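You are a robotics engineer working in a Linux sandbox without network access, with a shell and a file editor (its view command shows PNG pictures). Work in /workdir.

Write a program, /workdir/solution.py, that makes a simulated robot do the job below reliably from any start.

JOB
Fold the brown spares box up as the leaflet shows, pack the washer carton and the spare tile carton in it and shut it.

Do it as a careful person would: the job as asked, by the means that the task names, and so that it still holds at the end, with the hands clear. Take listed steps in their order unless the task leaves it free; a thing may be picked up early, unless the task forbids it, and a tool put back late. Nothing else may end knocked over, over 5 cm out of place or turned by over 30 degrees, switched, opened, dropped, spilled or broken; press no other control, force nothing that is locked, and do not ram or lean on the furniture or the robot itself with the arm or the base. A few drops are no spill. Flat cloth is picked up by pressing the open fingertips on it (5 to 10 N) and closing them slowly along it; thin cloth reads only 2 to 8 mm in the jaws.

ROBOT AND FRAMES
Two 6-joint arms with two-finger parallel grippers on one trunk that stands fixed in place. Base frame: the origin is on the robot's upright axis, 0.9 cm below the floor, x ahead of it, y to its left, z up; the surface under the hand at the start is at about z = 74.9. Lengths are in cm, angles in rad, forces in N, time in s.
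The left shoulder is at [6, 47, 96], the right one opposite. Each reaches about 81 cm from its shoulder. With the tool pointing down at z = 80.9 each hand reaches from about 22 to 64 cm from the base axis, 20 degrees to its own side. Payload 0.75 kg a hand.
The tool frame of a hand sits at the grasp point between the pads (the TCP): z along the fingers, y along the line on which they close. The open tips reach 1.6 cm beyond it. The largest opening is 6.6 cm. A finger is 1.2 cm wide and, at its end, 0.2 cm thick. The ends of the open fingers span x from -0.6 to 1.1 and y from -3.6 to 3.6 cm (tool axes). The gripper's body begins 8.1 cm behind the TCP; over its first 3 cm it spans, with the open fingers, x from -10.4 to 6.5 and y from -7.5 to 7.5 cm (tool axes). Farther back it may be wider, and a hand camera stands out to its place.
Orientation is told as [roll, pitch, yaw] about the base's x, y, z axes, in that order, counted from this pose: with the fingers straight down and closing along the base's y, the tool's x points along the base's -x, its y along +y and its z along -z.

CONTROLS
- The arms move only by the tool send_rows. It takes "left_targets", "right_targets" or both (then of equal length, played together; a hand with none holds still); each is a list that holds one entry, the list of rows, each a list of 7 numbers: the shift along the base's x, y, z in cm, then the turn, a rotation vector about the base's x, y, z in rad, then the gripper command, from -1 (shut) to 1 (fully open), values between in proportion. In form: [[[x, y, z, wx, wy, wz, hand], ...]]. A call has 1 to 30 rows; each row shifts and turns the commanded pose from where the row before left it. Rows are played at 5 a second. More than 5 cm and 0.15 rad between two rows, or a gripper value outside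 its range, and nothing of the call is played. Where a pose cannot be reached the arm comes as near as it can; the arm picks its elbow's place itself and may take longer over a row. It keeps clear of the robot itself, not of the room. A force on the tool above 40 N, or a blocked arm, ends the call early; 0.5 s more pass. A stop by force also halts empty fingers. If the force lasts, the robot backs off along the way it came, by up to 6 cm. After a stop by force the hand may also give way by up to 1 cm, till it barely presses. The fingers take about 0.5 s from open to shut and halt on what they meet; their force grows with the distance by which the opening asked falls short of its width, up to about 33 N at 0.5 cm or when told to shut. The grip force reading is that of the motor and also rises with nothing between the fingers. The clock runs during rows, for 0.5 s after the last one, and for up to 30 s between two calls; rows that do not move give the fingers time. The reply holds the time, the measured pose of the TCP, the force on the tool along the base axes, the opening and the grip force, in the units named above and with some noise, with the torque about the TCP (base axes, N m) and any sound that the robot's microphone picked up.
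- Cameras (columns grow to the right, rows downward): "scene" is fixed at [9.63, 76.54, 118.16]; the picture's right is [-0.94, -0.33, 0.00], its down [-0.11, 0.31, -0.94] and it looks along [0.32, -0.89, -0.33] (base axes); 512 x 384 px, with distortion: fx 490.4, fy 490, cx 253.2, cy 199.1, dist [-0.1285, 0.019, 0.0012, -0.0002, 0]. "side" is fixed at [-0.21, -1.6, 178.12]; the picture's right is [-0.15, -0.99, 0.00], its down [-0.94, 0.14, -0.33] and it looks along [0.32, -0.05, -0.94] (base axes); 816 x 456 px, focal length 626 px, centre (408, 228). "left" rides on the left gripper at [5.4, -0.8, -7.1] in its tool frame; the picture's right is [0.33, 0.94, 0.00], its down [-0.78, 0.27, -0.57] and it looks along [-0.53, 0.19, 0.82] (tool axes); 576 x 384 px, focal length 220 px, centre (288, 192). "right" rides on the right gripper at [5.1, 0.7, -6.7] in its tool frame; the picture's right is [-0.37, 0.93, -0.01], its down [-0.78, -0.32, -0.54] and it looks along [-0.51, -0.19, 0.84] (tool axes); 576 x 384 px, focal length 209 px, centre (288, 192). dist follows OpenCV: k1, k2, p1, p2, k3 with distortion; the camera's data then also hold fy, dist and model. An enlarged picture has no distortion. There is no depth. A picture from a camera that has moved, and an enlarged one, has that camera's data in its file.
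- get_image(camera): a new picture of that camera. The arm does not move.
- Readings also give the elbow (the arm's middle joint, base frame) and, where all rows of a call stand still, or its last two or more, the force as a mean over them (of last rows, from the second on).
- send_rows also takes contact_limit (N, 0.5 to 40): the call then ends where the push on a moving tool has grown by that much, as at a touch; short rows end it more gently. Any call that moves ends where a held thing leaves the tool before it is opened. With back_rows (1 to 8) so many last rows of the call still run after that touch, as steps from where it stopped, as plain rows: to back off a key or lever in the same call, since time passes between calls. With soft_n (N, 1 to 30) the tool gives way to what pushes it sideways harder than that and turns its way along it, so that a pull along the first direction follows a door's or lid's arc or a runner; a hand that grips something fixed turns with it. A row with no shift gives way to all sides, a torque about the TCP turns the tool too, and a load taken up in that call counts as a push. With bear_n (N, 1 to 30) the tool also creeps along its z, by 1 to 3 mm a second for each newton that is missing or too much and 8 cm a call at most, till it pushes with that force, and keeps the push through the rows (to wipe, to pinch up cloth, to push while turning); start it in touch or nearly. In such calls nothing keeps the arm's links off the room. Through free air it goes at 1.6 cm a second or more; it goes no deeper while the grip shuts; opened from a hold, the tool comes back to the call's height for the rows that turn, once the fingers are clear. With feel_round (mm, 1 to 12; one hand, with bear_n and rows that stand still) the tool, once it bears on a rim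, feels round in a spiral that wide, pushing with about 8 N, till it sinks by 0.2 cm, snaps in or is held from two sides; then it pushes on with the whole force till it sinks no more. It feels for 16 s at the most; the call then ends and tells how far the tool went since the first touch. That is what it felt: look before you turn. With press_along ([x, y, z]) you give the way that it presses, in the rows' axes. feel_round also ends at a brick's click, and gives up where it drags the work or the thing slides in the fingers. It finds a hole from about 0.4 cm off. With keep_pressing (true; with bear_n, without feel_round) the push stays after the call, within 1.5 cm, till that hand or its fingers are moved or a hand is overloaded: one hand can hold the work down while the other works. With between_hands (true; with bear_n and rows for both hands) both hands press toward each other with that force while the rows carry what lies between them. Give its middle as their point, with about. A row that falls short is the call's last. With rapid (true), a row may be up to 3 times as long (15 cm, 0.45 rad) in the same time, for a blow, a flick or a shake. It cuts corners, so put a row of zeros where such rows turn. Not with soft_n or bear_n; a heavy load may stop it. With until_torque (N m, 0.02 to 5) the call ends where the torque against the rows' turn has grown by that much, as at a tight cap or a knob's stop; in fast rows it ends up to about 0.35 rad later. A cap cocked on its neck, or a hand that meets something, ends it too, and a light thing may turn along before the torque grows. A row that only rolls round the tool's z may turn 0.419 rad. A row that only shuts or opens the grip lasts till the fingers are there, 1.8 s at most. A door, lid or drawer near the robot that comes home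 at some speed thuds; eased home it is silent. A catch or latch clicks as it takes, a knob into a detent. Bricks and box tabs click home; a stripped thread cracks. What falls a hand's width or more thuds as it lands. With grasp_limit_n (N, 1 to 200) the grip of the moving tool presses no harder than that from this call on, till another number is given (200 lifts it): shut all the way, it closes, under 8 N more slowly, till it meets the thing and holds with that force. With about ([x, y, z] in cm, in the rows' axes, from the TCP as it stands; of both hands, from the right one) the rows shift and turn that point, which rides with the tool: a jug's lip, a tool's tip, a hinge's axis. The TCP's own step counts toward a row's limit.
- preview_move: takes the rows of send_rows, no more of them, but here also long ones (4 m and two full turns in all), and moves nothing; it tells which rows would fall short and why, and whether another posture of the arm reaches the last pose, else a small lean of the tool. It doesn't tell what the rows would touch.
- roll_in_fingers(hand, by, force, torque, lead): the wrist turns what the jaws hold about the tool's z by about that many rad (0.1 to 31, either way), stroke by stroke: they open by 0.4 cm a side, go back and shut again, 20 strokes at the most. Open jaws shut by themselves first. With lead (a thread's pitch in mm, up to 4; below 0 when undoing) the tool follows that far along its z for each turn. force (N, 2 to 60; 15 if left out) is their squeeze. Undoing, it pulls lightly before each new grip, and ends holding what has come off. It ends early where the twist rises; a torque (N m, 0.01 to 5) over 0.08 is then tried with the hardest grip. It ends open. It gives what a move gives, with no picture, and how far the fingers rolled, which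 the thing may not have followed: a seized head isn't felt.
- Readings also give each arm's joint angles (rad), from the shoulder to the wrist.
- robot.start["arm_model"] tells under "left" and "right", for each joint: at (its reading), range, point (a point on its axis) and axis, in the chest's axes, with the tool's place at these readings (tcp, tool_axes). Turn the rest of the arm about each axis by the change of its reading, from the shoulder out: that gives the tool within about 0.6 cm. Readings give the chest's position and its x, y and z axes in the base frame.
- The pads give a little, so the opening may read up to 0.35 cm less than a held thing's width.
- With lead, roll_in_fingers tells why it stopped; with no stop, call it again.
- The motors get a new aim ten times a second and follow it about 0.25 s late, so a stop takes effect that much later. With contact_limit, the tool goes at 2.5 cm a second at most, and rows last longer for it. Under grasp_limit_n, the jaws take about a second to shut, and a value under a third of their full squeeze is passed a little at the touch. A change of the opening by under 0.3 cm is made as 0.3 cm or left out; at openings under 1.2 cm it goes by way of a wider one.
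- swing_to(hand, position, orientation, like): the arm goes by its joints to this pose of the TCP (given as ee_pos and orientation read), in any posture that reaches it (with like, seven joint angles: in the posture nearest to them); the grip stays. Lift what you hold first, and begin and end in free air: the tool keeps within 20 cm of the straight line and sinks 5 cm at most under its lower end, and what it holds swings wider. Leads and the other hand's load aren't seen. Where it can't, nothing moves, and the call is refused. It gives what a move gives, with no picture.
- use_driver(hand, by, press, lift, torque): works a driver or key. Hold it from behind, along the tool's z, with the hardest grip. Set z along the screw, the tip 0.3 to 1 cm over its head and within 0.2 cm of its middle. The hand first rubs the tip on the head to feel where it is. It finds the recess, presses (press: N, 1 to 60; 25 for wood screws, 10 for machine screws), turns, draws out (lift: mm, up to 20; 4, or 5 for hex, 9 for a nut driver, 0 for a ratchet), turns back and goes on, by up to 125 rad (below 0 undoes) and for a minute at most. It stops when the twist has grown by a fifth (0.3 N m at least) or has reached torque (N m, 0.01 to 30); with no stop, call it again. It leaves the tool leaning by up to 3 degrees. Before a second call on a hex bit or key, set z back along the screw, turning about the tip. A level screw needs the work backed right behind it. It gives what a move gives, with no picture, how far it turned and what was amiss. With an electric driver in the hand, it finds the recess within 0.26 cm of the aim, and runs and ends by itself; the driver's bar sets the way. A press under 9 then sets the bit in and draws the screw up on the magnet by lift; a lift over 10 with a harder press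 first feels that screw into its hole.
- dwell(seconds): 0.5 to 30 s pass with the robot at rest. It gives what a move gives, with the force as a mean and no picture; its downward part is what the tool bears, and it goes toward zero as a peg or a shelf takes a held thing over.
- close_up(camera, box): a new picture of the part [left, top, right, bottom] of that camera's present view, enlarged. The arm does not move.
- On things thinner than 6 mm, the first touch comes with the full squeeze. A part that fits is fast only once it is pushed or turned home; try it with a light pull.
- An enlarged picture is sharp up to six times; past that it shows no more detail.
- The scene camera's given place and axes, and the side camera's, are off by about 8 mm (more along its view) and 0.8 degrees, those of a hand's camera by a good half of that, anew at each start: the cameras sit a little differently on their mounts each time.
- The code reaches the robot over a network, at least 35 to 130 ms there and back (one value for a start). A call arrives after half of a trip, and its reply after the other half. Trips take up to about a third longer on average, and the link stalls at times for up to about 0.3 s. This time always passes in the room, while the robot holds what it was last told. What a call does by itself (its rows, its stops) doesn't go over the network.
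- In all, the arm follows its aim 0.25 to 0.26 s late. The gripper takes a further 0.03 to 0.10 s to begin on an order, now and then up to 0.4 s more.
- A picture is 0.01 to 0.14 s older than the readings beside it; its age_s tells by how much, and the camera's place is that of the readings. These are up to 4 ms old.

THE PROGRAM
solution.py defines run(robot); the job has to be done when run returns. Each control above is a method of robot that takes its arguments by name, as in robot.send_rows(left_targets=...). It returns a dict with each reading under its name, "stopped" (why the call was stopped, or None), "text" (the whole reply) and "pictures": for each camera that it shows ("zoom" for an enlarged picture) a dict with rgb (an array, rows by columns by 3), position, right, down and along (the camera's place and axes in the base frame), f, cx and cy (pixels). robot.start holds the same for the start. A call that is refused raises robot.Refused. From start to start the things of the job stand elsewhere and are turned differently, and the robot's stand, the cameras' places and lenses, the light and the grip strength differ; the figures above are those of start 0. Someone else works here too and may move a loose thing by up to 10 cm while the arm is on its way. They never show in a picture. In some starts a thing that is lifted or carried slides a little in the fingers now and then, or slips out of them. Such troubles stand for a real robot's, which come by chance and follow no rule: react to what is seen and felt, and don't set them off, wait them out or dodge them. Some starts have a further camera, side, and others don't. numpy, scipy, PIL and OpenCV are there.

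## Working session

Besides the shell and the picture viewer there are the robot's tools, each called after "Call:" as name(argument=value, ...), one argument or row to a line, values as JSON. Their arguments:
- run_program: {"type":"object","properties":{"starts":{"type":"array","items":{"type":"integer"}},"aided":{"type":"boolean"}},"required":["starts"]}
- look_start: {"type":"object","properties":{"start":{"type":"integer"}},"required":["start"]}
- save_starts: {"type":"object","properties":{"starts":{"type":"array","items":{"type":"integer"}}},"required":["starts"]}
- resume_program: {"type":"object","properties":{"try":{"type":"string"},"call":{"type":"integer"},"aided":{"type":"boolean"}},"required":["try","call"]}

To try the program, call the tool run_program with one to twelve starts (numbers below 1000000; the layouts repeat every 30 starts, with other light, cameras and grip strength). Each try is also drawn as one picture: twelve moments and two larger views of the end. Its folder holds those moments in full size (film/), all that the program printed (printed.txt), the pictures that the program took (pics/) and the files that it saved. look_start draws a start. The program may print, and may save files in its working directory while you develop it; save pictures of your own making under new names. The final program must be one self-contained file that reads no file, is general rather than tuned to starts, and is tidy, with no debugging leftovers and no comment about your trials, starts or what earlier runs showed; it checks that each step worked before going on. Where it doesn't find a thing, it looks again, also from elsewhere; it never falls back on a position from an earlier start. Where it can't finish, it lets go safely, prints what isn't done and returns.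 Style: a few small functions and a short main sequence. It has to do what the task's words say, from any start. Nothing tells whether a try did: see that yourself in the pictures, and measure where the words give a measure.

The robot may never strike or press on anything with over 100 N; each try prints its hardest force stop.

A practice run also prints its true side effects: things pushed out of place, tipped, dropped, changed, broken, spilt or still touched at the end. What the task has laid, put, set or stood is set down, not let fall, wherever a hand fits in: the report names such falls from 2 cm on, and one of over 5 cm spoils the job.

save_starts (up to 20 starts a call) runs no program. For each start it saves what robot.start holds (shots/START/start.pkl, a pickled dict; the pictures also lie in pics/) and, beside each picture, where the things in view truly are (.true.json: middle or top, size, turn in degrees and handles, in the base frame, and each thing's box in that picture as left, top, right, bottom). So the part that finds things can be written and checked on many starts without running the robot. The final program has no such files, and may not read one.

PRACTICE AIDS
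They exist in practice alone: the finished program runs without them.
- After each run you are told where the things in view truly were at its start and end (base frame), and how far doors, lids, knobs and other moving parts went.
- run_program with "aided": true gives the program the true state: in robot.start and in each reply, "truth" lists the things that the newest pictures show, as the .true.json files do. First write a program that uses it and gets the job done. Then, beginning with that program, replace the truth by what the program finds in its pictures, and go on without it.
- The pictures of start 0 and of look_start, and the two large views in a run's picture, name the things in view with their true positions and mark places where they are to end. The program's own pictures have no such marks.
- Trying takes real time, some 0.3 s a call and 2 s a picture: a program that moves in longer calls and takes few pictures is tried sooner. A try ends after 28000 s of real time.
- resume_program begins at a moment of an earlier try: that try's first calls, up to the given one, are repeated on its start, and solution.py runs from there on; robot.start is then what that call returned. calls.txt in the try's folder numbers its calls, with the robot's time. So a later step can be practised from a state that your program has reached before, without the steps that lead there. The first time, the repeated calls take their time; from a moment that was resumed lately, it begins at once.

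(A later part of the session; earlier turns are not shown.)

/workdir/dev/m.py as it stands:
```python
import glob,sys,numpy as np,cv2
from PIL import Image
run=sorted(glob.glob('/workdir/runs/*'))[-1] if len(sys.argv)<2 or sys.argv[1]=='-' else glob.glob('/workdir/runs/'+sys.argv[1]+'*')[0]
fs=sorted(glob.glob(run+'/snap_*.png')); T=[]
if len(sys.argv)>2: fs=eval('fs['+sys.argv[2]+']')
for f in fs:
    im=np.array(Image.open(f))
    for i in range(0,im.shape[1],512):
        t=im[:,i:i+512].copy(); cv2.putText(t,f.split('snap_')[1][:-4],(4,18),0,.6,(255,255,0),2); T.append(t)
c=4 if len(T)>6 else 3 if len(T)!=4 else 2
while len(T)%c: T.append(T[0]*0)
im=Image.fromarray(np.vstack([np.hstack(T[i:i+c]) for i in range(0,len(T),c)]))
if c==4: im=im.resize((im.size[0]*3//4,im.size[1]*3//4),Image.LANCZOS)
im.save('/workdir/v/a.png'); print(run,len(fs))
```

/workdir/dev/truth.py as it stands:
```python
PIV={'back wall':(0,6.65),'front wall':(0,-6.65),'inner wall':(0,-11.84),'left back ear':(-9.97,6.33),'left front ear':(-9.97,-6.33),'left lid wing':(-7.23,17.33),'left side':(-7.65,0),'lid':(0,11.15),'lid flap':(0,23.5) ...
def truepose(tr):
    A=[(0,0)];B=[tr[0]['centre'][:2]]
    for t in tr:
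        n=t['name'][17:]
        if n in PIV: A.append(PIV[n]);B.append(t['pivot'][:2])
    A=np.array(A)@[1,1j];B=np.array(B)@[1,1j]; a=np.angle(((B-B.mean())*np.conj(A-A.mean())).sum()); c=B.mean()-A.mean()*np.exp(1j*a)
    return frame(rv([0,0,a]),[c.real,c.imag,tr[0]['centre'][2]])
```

Call:
resume_program(
  try="051_start25",
  call=243,
  aided=true,
)

```text
start 25: the program ran to its end; ended at 916 s after 83 calls; force stops 0; side effects: spares box lid is still touched; picture: runs/055_start25/film.png
truly, at the start (base frame, cm): brown spares box middle [33.1, -1.1, 73.2], turned -98.0 degrees; washer carton middle [30.9, 19.5, 74.0], turned 36.0 degrees; brown spares box inside top [33.2, -1.1, 73.3], turned -98.0 degrees; spare tile carton middle [42.1, 13.7, 74.0], turned 139.0 degrees; brown spares box right side middle [31.6, -10.9, 73.2], turned to -0.0 degrees (shut 90.0, open 0.0); brown spares box back wall middle [41.9, -2.4, 73.2], turned to -0.0 degrees (shut 90.0, open 0.0); brown spares box right back ear middle [40.4, -12.1, 73.2], turned to 0.0 degrees (shut 90.0, open 0.0); brown spares box front wall middle [24.2, 0.3, 73.2], turned to -0.0 degrees (shut 90.0, open 0.0); brown spares box right front ear middle [22.5, -9.5, 73.2], turned to -0.0 degrees (shut 90.0, open 0.0); brown spares box wall top middle [21.7, 0.6, 73.2], turned to -0.0 degrees (shut 90.0, open 0.0); brown spares box left side middle [34.5, 8.8, 73.2], turned to -0.0 degrees (shut 90.0, open 0.0); brown spares box left back ear middle [43.3, 7.4, 73.2], turned to 0.0 degrees (shut 90.0, open 0.0); brown spares box lid middle [50.2, -3.6, 73.2], turned to -0.0 degrees (shut 90.0, open 0.0); brown spares box right lid wing middle [49.2, -12.4, 73.2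], turned to 0.0 degrees (shut 90.0, open 0.0); brown spares box inner wall middle [19.2, 1.0, 73.2], turned to 0.0 degrees (shut 90.0, open 0.0); leaflet middle [62.8, 29.7, 86.3], turned -92.0 degrees
truly, at the end (base frame, cm): brown spares box middle [35.1, 6.2, 73.2], turned 176.0 degrees; washer carton middle [32.3, 5.5, 74.3], turned -96.0 degrees; brown spares box inside top [35.1, 6.0, 73.3], turned 176.0 degrees; spare tile carton middle [37.9, 5.2, 74.3], turned 84.0 degrees; brown spares box lid middle [34.8, 1.6, 82.3], turned to 58.9 degrees (shut 90.0, open 0.0); brown spares box wall top middle [35.6, 12.5, 77.7], turned to 82.2 degrees (shut 90.0, open 0.0); brown spares box front wall middle [35.6, 12.9, 75.4], turned to 89.4 degrees (shut 90.0, open 0.0); brown spares box lid flap middle [35.2, 6.9, 86.5], turned to 75.0 degrees (shut 90.0, open 0.0); brown spares box inner wall middle [35.6, 12.2, 75.5], turned to 96.8 degrees (shut 90.0, open 0.0); brown spares box left lid wing middle [43.6, 1.1, 82.5], turned to 1.4 degrees (shut 90.0, open 0.0); brown spares box right lid wing middle [27.9, 3.6, 81.5], turned to 96.1 degrees (shut 90.0, open 0.0); brown spares box back wall middle [34.5, -1.3, 75.3], turned to 67.9 degrees (shut 90.0, open 0.0); brown spares box left back ear middle [39.7, -0.6, 75.4], turned to 87.7 degrees (shut 90.0, open 0.0); brown spares box right back ear middle [29.5, 0.2, 75.4], turned to 88.2 degrees (shut 90.0, open 0.0); brown spares box left side middle [42.8, 5.6, 75.4], turned to 89.0 degrees (shut 90.0, open 0.0); brown spares box right side middle [27.5, 6.8, 75.4], turned to 90.1 degrees (shut 90.0, open 0.0)
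truly, parts that move: brown spares box right side turns from 90 (shut) to 0 (open) degrees: -0 at the start, -0 to 90.2 on the way, 90.1 at the end; brown spares box back wall turns from 90 (shut) to 0 (open) degrees: -0 at the start, -2.1 to 90.9 on the way, 67.9 at the end; brown spares box right back ear turns from 90 (shut) to 0 (open) degrees: 0 at the start, 0 to 97.9 on the way, 88.2 at the end; brown spares box front wall turns from 90 (shut) to 0 (open) degrees: -0 at the start, -0 to 90.5 on the way, 89.4 at the end; brown spares box right front ear turns from 90 (shut) to 0 (open) degrees: -0 at the start, -0 to -0 on the way, -0 at the end; brown spares box wall top turns from 90 (shut) to 0 (open) degrees: -0 at the start, -0 to 82.5 on the way, 82.2 at the end; brown spares box left side turns from 90 (shut) to 0 (open) degrees: -0 at the start, -0 to 89 on the way, 89 at the end; brown spares box left back ear turns from 90 (shut) to 0 (open) degrees: 0 at the start, 0 to 97.7 on the way, 87.7 at the end
5.06 2.1 [-8.  -4.  -5.3]
269 over [-0.1   0.    0.75] 177.0 5 BW=5 FW=89 IW=97 LBE=86 LLW=96 LS=89 LF=58 RBE=88 RLW=96 RS=90 WT=82 5.15 4.6 [-9.5 -0.8  8.3]
[-1.42 17.49  1.06]
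271 rest [-0.1   0.1   0.75] 176.0 6 BW=6 FW=89 IW=97 LBE=86 LLW=52 LS=89 LF=58 RBE=88 RLW=96 RS=90 WT=82 5.02 0.1 [ 0.8  0.3 -3. ]
283 packed [0.   0.   0.15] 176.0 0 BW=8 FW=89 IW=97 LBE=86 LLW=52 LS=89 LF=58 RBE=88 RLW=96 RS=90 WT=82 5.35 0.0 [-0.76  0.85 -2.6 ]
292 packed [0.   0.   0.15] 176.0 0 BW=8 FW=89 IW=97 LBE=86 LLW=52 LS=89 LF=58 RBE=88 RLW=96 RS=90 WT=82 4.62 0.1 [-0.1  -0.01 -2.7 ]
CK n 292
296 front [-0.01  0.1   0.15] 176.0 0 FW=90 IW=98 LBE=86 LS=89 LF=58 RBE=88 RLW=96 RS=90 WT=82 0.84 33.1 [0.49 0.13 0.9 ]
299 under [-0.09 -0.11  0.15] 176.0 0 BW=40 FW=90 IW=98 LBE=86 LLW=52 LS=89 L=3 LF=58 RBE=88 RLW=96 RS=90 WT=82
306 held [-0.19 -0.11  0.15] 176.0 0 BW=40 FW=90 IW=97 LBE=86 LLW=52 LS=89 L=4 LF=58 RBE=88 RLW=96 RS=90 WT=82
CK n2 306
307 a [-0.19 -0.11  0.25] 176.0 1 BW=91 FW=90 IW=97 LBE=98 LLW=39 LS=89 L=53 LF=58 RBE=98 RLW=96 RS=90 WT=82
[ 0.07 -5.76  5.67] [-0.82  3.91  6.84] [-0.71  8.68  2.15]
310 b [ 0.05 -2.2   0.15] 175.0 0 BW=91 FW=89 IW=97 LBE=91 LLW=40 LS=89 L=52 LF=58 RBE=91 RLW=96 RS=90 WT=82
[-0.1  -9.63 10.5 ] [-0.41  1.53  7.08] [-0.34  6.99  3.2 ]
312 c [ 0.28 -2.59  0.15] 175.0 0 BW=90 FW=89 IW=97 LBE=90 LLW=40 LS=89 L=50 LF=123 RBE=90 RLW=96 RS=90 WT=82
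[ 0.13 -5.36  7.33] [-0.22  1.08  7.36] [-0.18  6.51  3.44]
314 d [ 0.29 -2.69  0.15] 175.0 0 BW=91 FW=89 IW=97 LBE=92 LLW=28 LS=89 L=61 LF=130 RBE=92 RLW=96 RS=90 WT=82
[ 0.17 -5.63  5.46] [-0.19  0.5   6.72] [-0.17  6.41  3.56]
316 e [ 0.3  -2.79  0.15] 175.0 0 BW=91 FW=89 IW=97 LBE=92 LLW=26 LS=89 L=62 LF=137 RBE=92 RLW=96 RS=90 WT=82
[ 0.18 -5.35  5.4 ] [-0.19  0.36  6.65] [-0.17  6.37  3.7 ]
CK o 317
318 f [ 0.31 -2.99  0.15] 175.0 0 BW=91 FW=89 IW=97 LBE=93 LLW=14 LS=88 L=70 LF=130 RBE=93 RLW=96 RS=90 WT=82
[ 0.05 -6.66  4.91] [-0.24 -0.06  6.13] [-0.21  6.23  3.83]
321 g [ 0.39 -2.68  0.15] 176.0 0 BW=90 FW=89 IW=97 LBE=90 LLW=-18 LS=89 L=90 LF=90 RBE=90 RLW=96 RS=90 WT=82
[  0.03 -10.13   7.9 ] [-0.19 -0.02  4.81] [-0.15  6.49  3.24]
CK p 322
323 free [ 0.56 -2.27  0.15] 176.0 0 BW=68 FW=89 IW=97 LBE=88 LLW=1 LS=89 L=59 LF=75 RBE=88 RLW=96 RS=90 WT=82
[  0.02 -10.14   7.9 ] [ 0.1   0.34 12.34] [ 0.11  6.88 10.91]
325 later [ 0.56 -2.27  0.15] 176.0 0 BW=68 FW=89 IW=97 LBE=88 LLW=1 LS=89 L=59 LF=75 RBE=88 RLW=96 RS=90 WT=82
[  0.03 -10.14   7.9 ] [ 0.08  0.33 12.36] [ 0.1   6.87 10.93]
```

```bash
cd /workdir && python3 dev/m.py; head -12 runs/055*/printed.txt
```

```text
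/workdir/runs/055_start25 10
247 flap [ 0.2  -0.1   0.25] 179.0 1 BW=41 FW=90 IW=99 LBE=86 LLW=37 LS=89 L=2 LF=1 RBE=88 RLW=37 RS=90 WT=82 0.22 17.7 [-3.  -2.2  0.5]
248 down [ 0.1  -0.1   0.15] 180.0 0 FW=90 IW=99 LBE=86 LLW=37 LS=89 LF=98 RBE=88 RLW=37 RS=90 WT=82 0.22 17.6 [3.2 1.2 2.3]
258 flap [0.1  0.1  0.65] 180.0 5 BW=5 FW=89 IW=97 LBE=86 LLW=37 LS=89 LF=58 RBE=88 RLW=37 RS=90 WT=82
262 up [0.   0.   0.65] 180.0 5 BW=5 FW=89 IW=97 LBE=86 LLW=37 LS=89 L=5 LF=58 RBE=88 RLW=78 RS=90 WT=82 5.06 1.8 [6.2 2.4 0.4]
263 over [0.   0.   0.75] 180.0 5 BW=5 FW=89 IW=97 LBE=86 LLW=37 LS=89 LF=58 RBE=88 RLW=172 RS=90 WT=82 5.15 4.1 [10.6  9.3 21.2]
[ 0.18 16.97  0.71]
265 rest [0.   0.   0.65] 180.0 5 BW=5 FW=89 IW=97 LBE=86 LLW=37 LS=89 LF=58 RBE=88 RLW=96 RS=90 WT=82 5.02 0.1 [-2.3 -1.3 -2.7]
268 up [0.   0.   0.65] 180.0 5 BW=5 FW=89 IW=97 LBE=86 LLW=80 LS=89 L=3 LF=58 RBE=88 RLW=96 RS=90 WT=82 5.06 2.1 [-8.  -4.  -5.3]
269 over [-0.1   0.    0.75] 177.0 5 BW=5 FW=89 IW=97 LBE=86 LLW=96 LS=89 LF=58 RBE=88 RLW=96 RS=90 WT=82 5.15 4.6 [-9.5 -0.8  8.3]
[-1.42 17.49  1.06]
271 rest [-0.1   0.1   0.75] 176.0 6 BW=6 FW=89 IW=97 LBE=86 LLW=52 LS=89 LF=58 RBE=88 RLW=96 RS=90 WT=82 5.02 0.1 [ 0.8  0.3 -3. ]
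283 packed [0.   0.   0.15] 176.0 0 BW=8 FW=89 IW=97 LBE=86 LLW=52 LS=89 LF=58 RBE=88 RLW=96 RS=90 WT=82 5.35 0.0 [-0.76  0.85 -2.6 ]
```

View /workdir/v/a.png

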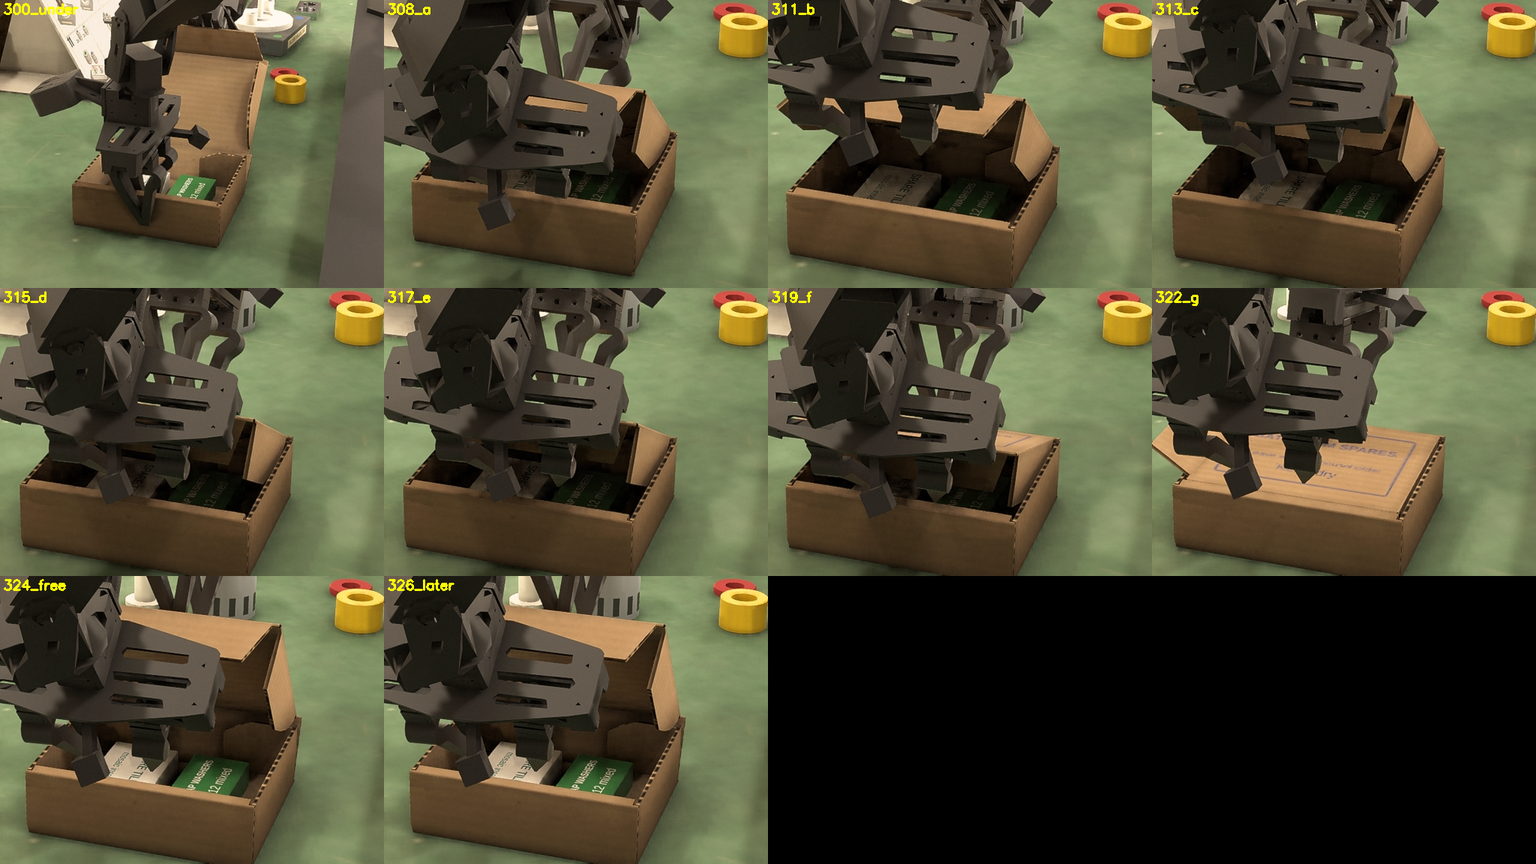

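```bash
cd /workdir && for i in 5 6 7 8; do echo "# e$i"; cut -c1-220 dev/e$i.py; done | head -70; for r in runs/01[0-9]* runs/02[0-2]*; do echo "== $r"; tail -4 $r/printed.txt | cut -c1-170; done
```

```text
# e5
def run(robot):
    g=begin(robot)
    L=lambda x,z,t=8,y=-2: tool([x,y,z],lean(t,180),-X,[.25,3.35,1.6])
    R=lambda x,z: tool([x,-1,z],lean(30,0),Y)
    def rep(tag):
        g.rep(tag+f" {app(g.now('left'),[.25,3.35,1.6])} {g.B[:3,:3].T@g.r['left_ft_force']}",'left side',hands=())
    g.move(L(-13.5,6),R(4,6),joint=True,gl=6.6,gr=6)
    g.move(L(-13.,1),R(4,1.2)); g.move([L(-12.5,0),(L(-12.5,0),-3*Z)],[R(4,.55),(R(4,.55),-22*Z)],v=.3); rep('down'); print(g.r['right_ft_force'])
    g.mark('down')
    def arc(a,r,f,d=0):
        c,s=np.cos(np.radians(a)),np.sin(np.radians(a))
        return L(-7.65-r*c-.15*s,r*s,8+a*.3),f*np.array([c,0,-s])-d*Z
    g.move(arc(0,4.5,15,2),v=.3); rep('push')
    for a in(20,40): g.move([arc(b,4.5,14) for b in(a-15,a-10,a-5,a)],v=.3); rep(f'a{a}')
    g.snap('a',('scene','left'),at=(-12,0,1),size=10)
    g.move([arc(40,4.5,0),arc(40,5.5,0),arc(2,5.5,0)]); rep('free')
    g.move(arc(2,4,0)); rep('under')
    for a in(60,90,120):
        g.move([arc(b,3.7,0) for b in range(20,a+1,5)],v=.5); rep(f'a{a}')
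        g.move([arc(b,3.7,0) for b in range(a,15,-10)],v=.8); g.rep(f'back','left side',hands=())
        g.call('dwell',seconds=10); g.rep('dwell','left side',hands=())
    g.snap('c')
# e6
def run(robot):
    g=begin(robot); out=[]
    for t in(0,25):
        L=lambda p: tool(np.array([-14,-2,0])+p,lean(t,170),-X)
        R=lambda p: tool(np.array([14,0,0])+p,lean(t,0),-X)
        g.move(L([0,0,6]),R([0,0,6]),joint=True,gl=0,gr=0)
        g.move(L([0,0,1]),R([0,0,1]))
        for p in[(0,0,0),(0,0,-.4),(0,0,-.8),(0,0,-1.2),(1,0,-1.2),(0,1,-1.2),(-1,0,-1.2),(0,-1,-1.2),(1,0,-1.2),(1,1,-1.2),(-1,-1,-1.2),(-1,1,-1.2),(1,-1,-1.2),(0,0,-1.2),(0,0,-.6),(0,0,0)]:
            g.move(L(p),R(p),v=.4,hold=3)
            out.append((t,{h:(g.arm[h].aim.copy(),g.arm[h].trim.copy()) for h in HANDS},dict(g.r)))
        g.move(L([0,0,3]),R([0,0,3]))
    save('stiff',(out,robot.start['arm_model']))
# e7
X,Y,Z=np.eye(3)
def run(robot):
    g=begin(robot)
    P=[.25,3.35,1.6]
    L=lambda x,z,t=8,y=-2: tool([x,y,z],lean(t,180),-X,P)
    R=lambda x,z: tool([x,-1,z],lean(35,0),Y)
    def rep(tag):
        g.rep(tag+f" {app(g.now('left'),P)} {g.B[:3,:3].T@g.r['left_ft_force']}",'left side',hands=())
    g.move(L(-13.5,6),R(6,6),joint=True,gl=6.6,gr=6)
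    g.move(L(-13.,1),R(6,1.2)); g.move([L(-12.5,0),(L(-12.5,0),-3*Z)],[R(6,.6),(R(6,.6),-24*Z)],v=.3); rep('down'); print(g.r['right_ft_force'])
    def arc(a,r,f,d=0):
        c,s=np.cos(np.radians(a)),np.sin(np.radians(a))
        return L(-7.65-r*c-.15*s,r*s,8+min(a,60)*.4),f*np.array([c,0,-s])-d*Z
    g.move(arc(0,4.5,24,2),(R(6,.6),-24*Z-10*X),v=.3); rep('push')
    g.mark('push')
    for b in range(4,44,4):
        g.move(arc(b,4.5,24-b*.2),v=.9); rep(f'a{b}')
        if b in(12,20,28): g.snap('a',('scene','left'),at=(-12,-2,1),size=5)
# e8
X,Y,Z=np.eye(3)
def run(robot):
    g=begin(robot,25)
    def L(a,z=0):
        return frame(p=[0,0,z])@hinge(np.array([-6.9,0,.25]),Y,np.radians(a))@tool([-9.55,-2,.18],lean(2.7,180),-X)
    LS=lambda:[t for t in g.r['truth'] if t['name'].endswith('left side')][0]['now']
    R=lambda x,z: tool([x,-1,z],lean(40,0),Y)
    g.move(L(0,5),R(14,10),joint=True,gl=5.8,gr=6)
    def reg(): b=g.r['truth'][0]; g.B=frame(rv([0,0,np.radians(b['yaw'])]),np.array(b['centre'])-[0,0,.15])
    for a,t in((11,20),(35,.5)):
        reg()
        g.move(L(0,.8)); g.settle('left'); g.move([L(0,0),(L(0,0),-16*Z)],v=.3)
        g.move(gl=0,grasp_limit_n=9,hold=3)
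        g.move([(L(b),-16*Z) for b in range(1,a+1,2)]); o=[LS()]; g.call('dwell',seconds=t); o+=[LS()]
== runs/010_start25
30 dwell t=52.3 box[-0.61  0.33  0.15] -99.0 0 LS=0.9
31 a110 t=56.3 box[-0.62  0.43  0.15] -99.0 0 LS=0.9 LFE=0.0 | l [-6.74  0.18  3.37] e[0.04 0.18 0.09] | r [4.31 0.47 0.56] e[-0.69  0.47  1.16]
32 back t=59.0 box[-0.62  0.43  0.15] -99.0 0 LS=0.9 | l [-10.99   0.     1.21] e[0.07 0.   0.01] | r [4.3  0.47 0.56] e[-0.7   0.47  1.16]
33 dwell t=64.6 box[-0.62  0.43  0.15] -99.0 0 LS=0.9
== runs/011_start25
24 dwell t=51.2 box[-0.18  0.19  0.15] -99.0 0 LS=0.5
25 a110 t=55.8 box[-0.18  0.19  0.15] -99.0 0 LS=0.5 LFE=-0.0
26 back t=58.5 box[-0.18  0.19  0.15] -99.0 0 LS=0.5
27 dwell t=64.1 box[-0.18  0.19  0.15] -99.0 0 LS=0.5
== runs/012_start25
!! 7 stopped stopped in row 6 (left hand): the force on the tool passed its limit at 40 N (the readings are from after the stop); the commanded pose is now the measured o
!! 9 stopped stopped in row 4 (right hand): the force on the tool passed its limit at 40 N (the readings are from after the stop); the commanded pose is now the measured 
!! 31 stopped stopped in row 4 (left hand): the force on the tool passed its limit at 42 N (the readings are from after the stop); the commanded pose is now the measured 
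== runs/013_start25
21 dwell t=56.5 box[ 0.25 -0.05  0.15] -98.0 0 LS=0.0
22 a120 [-5.88 -2.02  3.54] [-1.94 -2.61  2.  ] t=61.5 box[ 0.25 -0.05  0.15] -98.0 0 LS=0.0
23 back t=64.4 box[ 0.25 -0.05  0.15] -98.0 0 LS=0.0
24 dwell t=75.0 box[ 0.25 -0.05  0.15] -98.0 0 LS=0.0
== runs/014_start25
17 dwell t=55.0 box[ 0.47 -0.12  0.15] -98.0 0 LS=0.0
18 a120 [-5.97 -2.18  3.16] [0.85 0.43 2.3 ] t=60.0 box[ 0.47 -0.12  0.15] -98.0 0 LS=0.0
19 back t=63.0 box[ 0.47 -0.12  0.15] -98.0 0 LS=0.0
20 dwell t=73.6 box[ 0.47 -0.12  0.15] -98.0 0 LS=0.0
== runs/015_start25
16 dwell t=53.6 box[ 0.61 -0.4   0.15] -96.0 0 LS=0.3
17 a120 [-6.08 -2.16  3.06] [-3.04 -2.67  1.4 ] t=58.6 box[ 0.61 -0.4   0.15] -96.0 0 LS=0.3
18 back t=61.6 box[ 0.61 -0.4   0.15] -96.0 0 LS=0.3
19 dwell t=72.1 box[ 0.61 -0.4   0.15] -96.0 0 LS=0.3
== runs/016_start25
16 a28 [-9.37 -4.41  1.83] [ 3.99  3.12 -2.1 ] t=24.1 box[ 2.01 -0.3   0.15] -91.0 0 LS=1.3
19 a32 [-9.57 -4.32  1.9 ] [ 4.16  3.34 -2.5 ] t=25.4 box[ 2.01 -0.3   0.15] -91.0 0 LS=1.3
20 a36 [-9.73 -4.24  1.94] [ 3.44  2.02 -2.6 ] t=26.4 box[ 2.01 -0.3   0.15] -91.0 0 LS=1.3
21 a40 [-9.84 -4.13  2.06] [ 2.69  3.02 -1.5 ] t=27.3 box[ 2.01 -0.3   0.15] -91.0 0 LS=1.3
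== runs/017_start25
19 a36 4.27 10.0 [-3.95 -2.   18.6 ] t=36.7 box[-0.06  0.01  0.15] -98.0 0 LS=36.3 | l [-9.61 -2.08  1.35] e[-0.37 -0.08 -0.35]
20 a40 4.25 10.3 [-5.56 -3.45 19.3 ] t=37.7 box[-0.06  0.01  0.15] -98.0 0 LS=40.2 | l [-9.53 -2.07  1.49] e[-0.39 -0.07 -0.36]
23 open 6.23 0.1 [-9.5  -6.15 27.5 ] t=39.8 box[0.34 0.06 0.15] -98.0 0 LS=15.6 | l [-9.92 -1.96  2.13] e[-0.78  0.04  0.29]
24 up 6.6 0.1 [ 6.83  3.74 -2.3 ] t=41.5 box[ 1.27 -0.1   2.45] -99.0 0 LS=15.6 | l [-9.15 -2.1   4.58] e[-0.01 -0.1  -0.27]
== runs/018_start25
34 dwell t=108.1 box[-0.71 -0.39  0.15] -101.0 0 LS=0.1
35 a150 0.04 0.1 [-2.67 -3.12  1.6 ] t=110.9 box[-0.71 -0.39  0.15] -101.0 0 LS=0.1 | l [-4.02 -1.78  2.65] e[0.15 0.22 0.1 ]
36 back t=113.3 box[-0.71 -0.39  0.15] -101.0 0 LS=0.1
37 dwell t=123.8 box[-0.71 -0.39  0.15] -101.0 0 LS=0.1
== runs/019_start25
34 dwell t=109.3 box[-1.04 -0.85  0.15] -105.0 0 LS=5.9
35 a150 0.0 25.5 [-1.9  -1.49  2.8 ] t=112.1 box[-1.04 -0.85  0.15] -105.0 0 LS=5.9 | l [-4.74 -1.96  1.72] e[ 0.17  0.04 -0.02]
36 back t=114.5 box[-1.04 -0.85  0.15] -105.0 0 LS=5.9
37 dwell t=125.0 box[-1.04 -0.85  0.15] -105.0 0 LS=5.9
== runs/020_start25
13 a20 5.32 6.8 [-1.54 -1.24 18.2 ] t=24.2 box[0.03 0.12 0.15] -98.0 0 LS=19.6 | l [-9.31 -2.06  0.8 ] e[-0.01 -0.06 -0.15]
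14 a24 5.28 5.7 [-3.65 -1.95 18.5 ] t=25.2 box[0.03 0.12 0.15] -98.0 0 LS=24.2 | l [-9.21 -2.04  0.97] e[ 0.03 -0.04 -0.13]
15 a28 4.31 0.0 [ 1.28  0.9  13.6 ] t=26.7 box[-0.06  0.01  0.15] -99.0 0 LS=7.5 | l [-8.95 -2.09  0.93] e[ 0.23 -0.09 -0.32]
16 a32 2.73 0.2 [ 2.25  0.53 12.4 ] t=27.8 box[-0.52 -0.26  0.15] -100.0 0 LS=7.6 | l [-8.75 -2.26  0.73] e[ 0.35 -0.26 -0.65]
== runs/021_start25
8 pinch 4.03 8.6 [-0.02  0.81 12.  ] t=23.2 box[-0.06  0.01  0.15] -98.0 0 LS=-0.0 | l [-10.19  -1.89   0.05] e[ 0.21  0.12 -0.08]
9 a15 4.03 8.8 [-3.24 -1.99 10.9 ] t=24.6 box[-0.06  0.01  0.15] -98.0 0 LS=14.8 | l [-10.12  -1.92   0.68] e[ 0.19  0.09 -0.16]
10 a30 4.03 8.0 [-2.96 -2.56  9.3 ] t=26.0 box[-0.06  0.01  0.15] -98.0 0 LS=29.4 | l [-9.89 -1.93  1.24] e[ 0.15  0.07 -0.27]
11 a45 2.22 0.1 [-5.3  -3.81  3.1 ] t=27.4 box[-0.23 -0.22  0.15] -99.0 0 LS=7.3 | l [-9.46 -2.01  1.38] e[ 0.15 -0.   -0.7 ]
== runs/022_start8
7 down 4.17 0.2 [-2.5   0.19 17.8 ] t=15.4 box[-0.03 -0.03  0.15] -90.0 0 LS=-0.1 | l [-10.4   -1.96   0.31] e[0.   0.04 0.18]
8 pinch 0.0 3.4 [-8.2  -0.32 20.6 ] t=20.0 box[1.27 0.18 0.15] -90.0 0 LS=-0.1 | l [-11.13  -1.83   0.13] e[-0.73  0.17 -0.  ]
9 a15 0.0 0.3 [-6.7  -0.82  9.7 ] t=21.3 box[1.47 0.28 0.15] -89.0 0 LS=-0.0 | l [-10.87  -1.59   0.33] e[-0.56  0.41 -0.51]
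```

```bash
cd /workdir && ls dev && wc -l dev/*.py && cat dev/b.sh && cat dev/lib1.py
```

```text
b.sh
cal.pkl
calib.pkl
e1.py
e10.py
e11.py
e12.py
e13.py
e14.py
e15.py
e16.py
e17.py
e2.py
e3.py
e4.py
e5.py
e6.py
e7.py
e8.py
e9.py
flatfit.py
geo.py
kin.py
lay.py
lay2.py
layouts.pkl
lib0.py
lib1.py
m.py
off.py
plot.py
rig.py
s1.py
summ.py
t1.py
t10.py
t2.py
t3.py
t4.py
t5.py
t6.py
t7.py
t8.py
t9.py
truth.py
   20 dev/e1.py
   18 dev/e10.py
   10 dev/e11.py
    6 dev/e12.py
    9 dev/e13.py
    2 dev/e14.py
    9 dev/e15.py
    7 dev/e16.py
    6 dev/e17.py
   13 dev/e2.py
   12 dev/e3.py
   30 dev/e4.py
   22 dev/e5.py
   12 dev/e6.py
   18 dev/e7.py
   32 dev/e8.py
   15 dev/e9.py
   43 dev/flatfit.py
   19 dev/geo.py
   25 dev/kin.py
   16 dev/lay.py
   31 dev/lay2.py
   30 dev/lib0.py
   45 dev/lib1.py
   14 dev/m.py
    2 dev/off.py
   14 dev/plot.py
  138 dev/rig.py
  145 dev/s1.py
    8 dev/summ.py
   15 dev/t1.py
   10 dev/t10.py
   22 dev/t2.py
   14 dev/t3.py
   27 dev/t4.py
   12 dev/t5.py
   30 dev/t6.py
   19 dev/t7.py
   15 dev/t8.py
   10 dev/t9.py
    8 dev/truth.py
  953 total
#!/bin/bash
cd /workdir; cat dev/lib1.py dev/truth.py dev/rig.py dev/s1.py dev/$1.py > solution.py
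import numpy as np, cv2, pickle, time
from scipy.spatial.transform import Rotation as Rot
from PIL import Image
np.set_printoptions(suppress=True,precision=2,linewidth=200)
DOWN=np.diag([-1.,1,-1]); HANDS=('left','right'); JOINTS=[0,1,3,4,5,6]
def rv(v): return cv2.Rodrigues(np.asarray(v,float))[0]
def rpy(o): return Rot.from_euler('xyz',o).as_matrix()@DOWN
def logr(R): return Rot.from_matrix(R).as_rotvec()
def unit(v): v=np.asarray(v,float); return v/np.linalg.norm(v)
def frame(R=np.eye(3),p=(0,0,0)):
    T=np.eye(4); T[:3,:3]=R; T[:3,3]=p; return T
inv=np.linalg.inv
def app(T,P): return np.asarray(P,float)@T[:3,:3].T+T[:3,3]
def diff(A,B): return np.r_[A[:3,3]-B[:3,3],logr(A[:3,:3]@B[:3,:3].T)]
def rd(r,h): return frame(rpy(r[h+'_orientation']),r[h+'_ee_pos'])
def jq(r,h): return np.array(r[h+'_joint angles'])[JOINTS]
def save(name,o): pickle.dump(o,open(name+'.pkl','wb'))
def hinge(pt,ax,a):
    R=rv(np.asarray(ax)*a); return frame(R,pt-R@pt)
FRICTION=np.array([4.5,11,8,2,1.5,5])*1e-3
class Kin:
    def __init__(s,m,chest):
        s.at=np.array(m['at'])[JOINTS]; s.rng=np.array(m['range'])[JOINTS]
        s.pt=np.array(m['point'])[JOINTS]+chest; s.ax=np.array([unit(m['axis'][k]) for k in JOINTS])
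        s.T0=frame(Rot.from_matrix(np.array(m['tool_axes']).T).as_matrix(),np.array(m['tcp'])+chest)
    def chain(s,q):
        T=np.eye(4); P=np.zeros((6,3)); A=np.zeros((6,3))
        for i in range(6):
            P[i]=T[:3,:3]@s.pt[i]+T[:3,3]; A[i]=T[:3,:3]@s.ax[i]; T=T@hinge(s.pt[i],s.ax[i],q[i]-s.at[i])
        T=T@s.T0
        return T,np.vstack([np.cross(A,T[:3,3]-P).T,A.T]),P,A
    def fk(s,q): return s.chain(q)[0]
    def ik(s,T,q):
        q=np.array(q,float); W=np.array([1,1,1,20,20,20.])
        for i in range(50):
            T1,J,_,_=s.chain(q); e=diff(T,T1)*W
            if np.abs(e).max()<2e-3: break
            J=J*W[:,None]; d=np.linalg.solve(J.T@J+.3*np.eye(6),J.T@e)
            q=np.clip(q+d*min(1,.4/np.abs(d).max()),s.rng[:,0]+.03,s.rng[:,1]-.03)
        return q,np.abs(e).max()
    def gravity(s,q):
        T,J,P,A=s.chain(q); tau=np.zeros(6)
        for pt,n,m in((P[2],2,.82),(P[4],3,.8),(T[:3,3],6,.38)): tau[:n]+=m*.098*np.cross(A,pt-P)[:n,2]
        return tau
    def sag(s,q): return s.gravity(q)/np.array([43,265,227,78,37,10.4])/1.6
```

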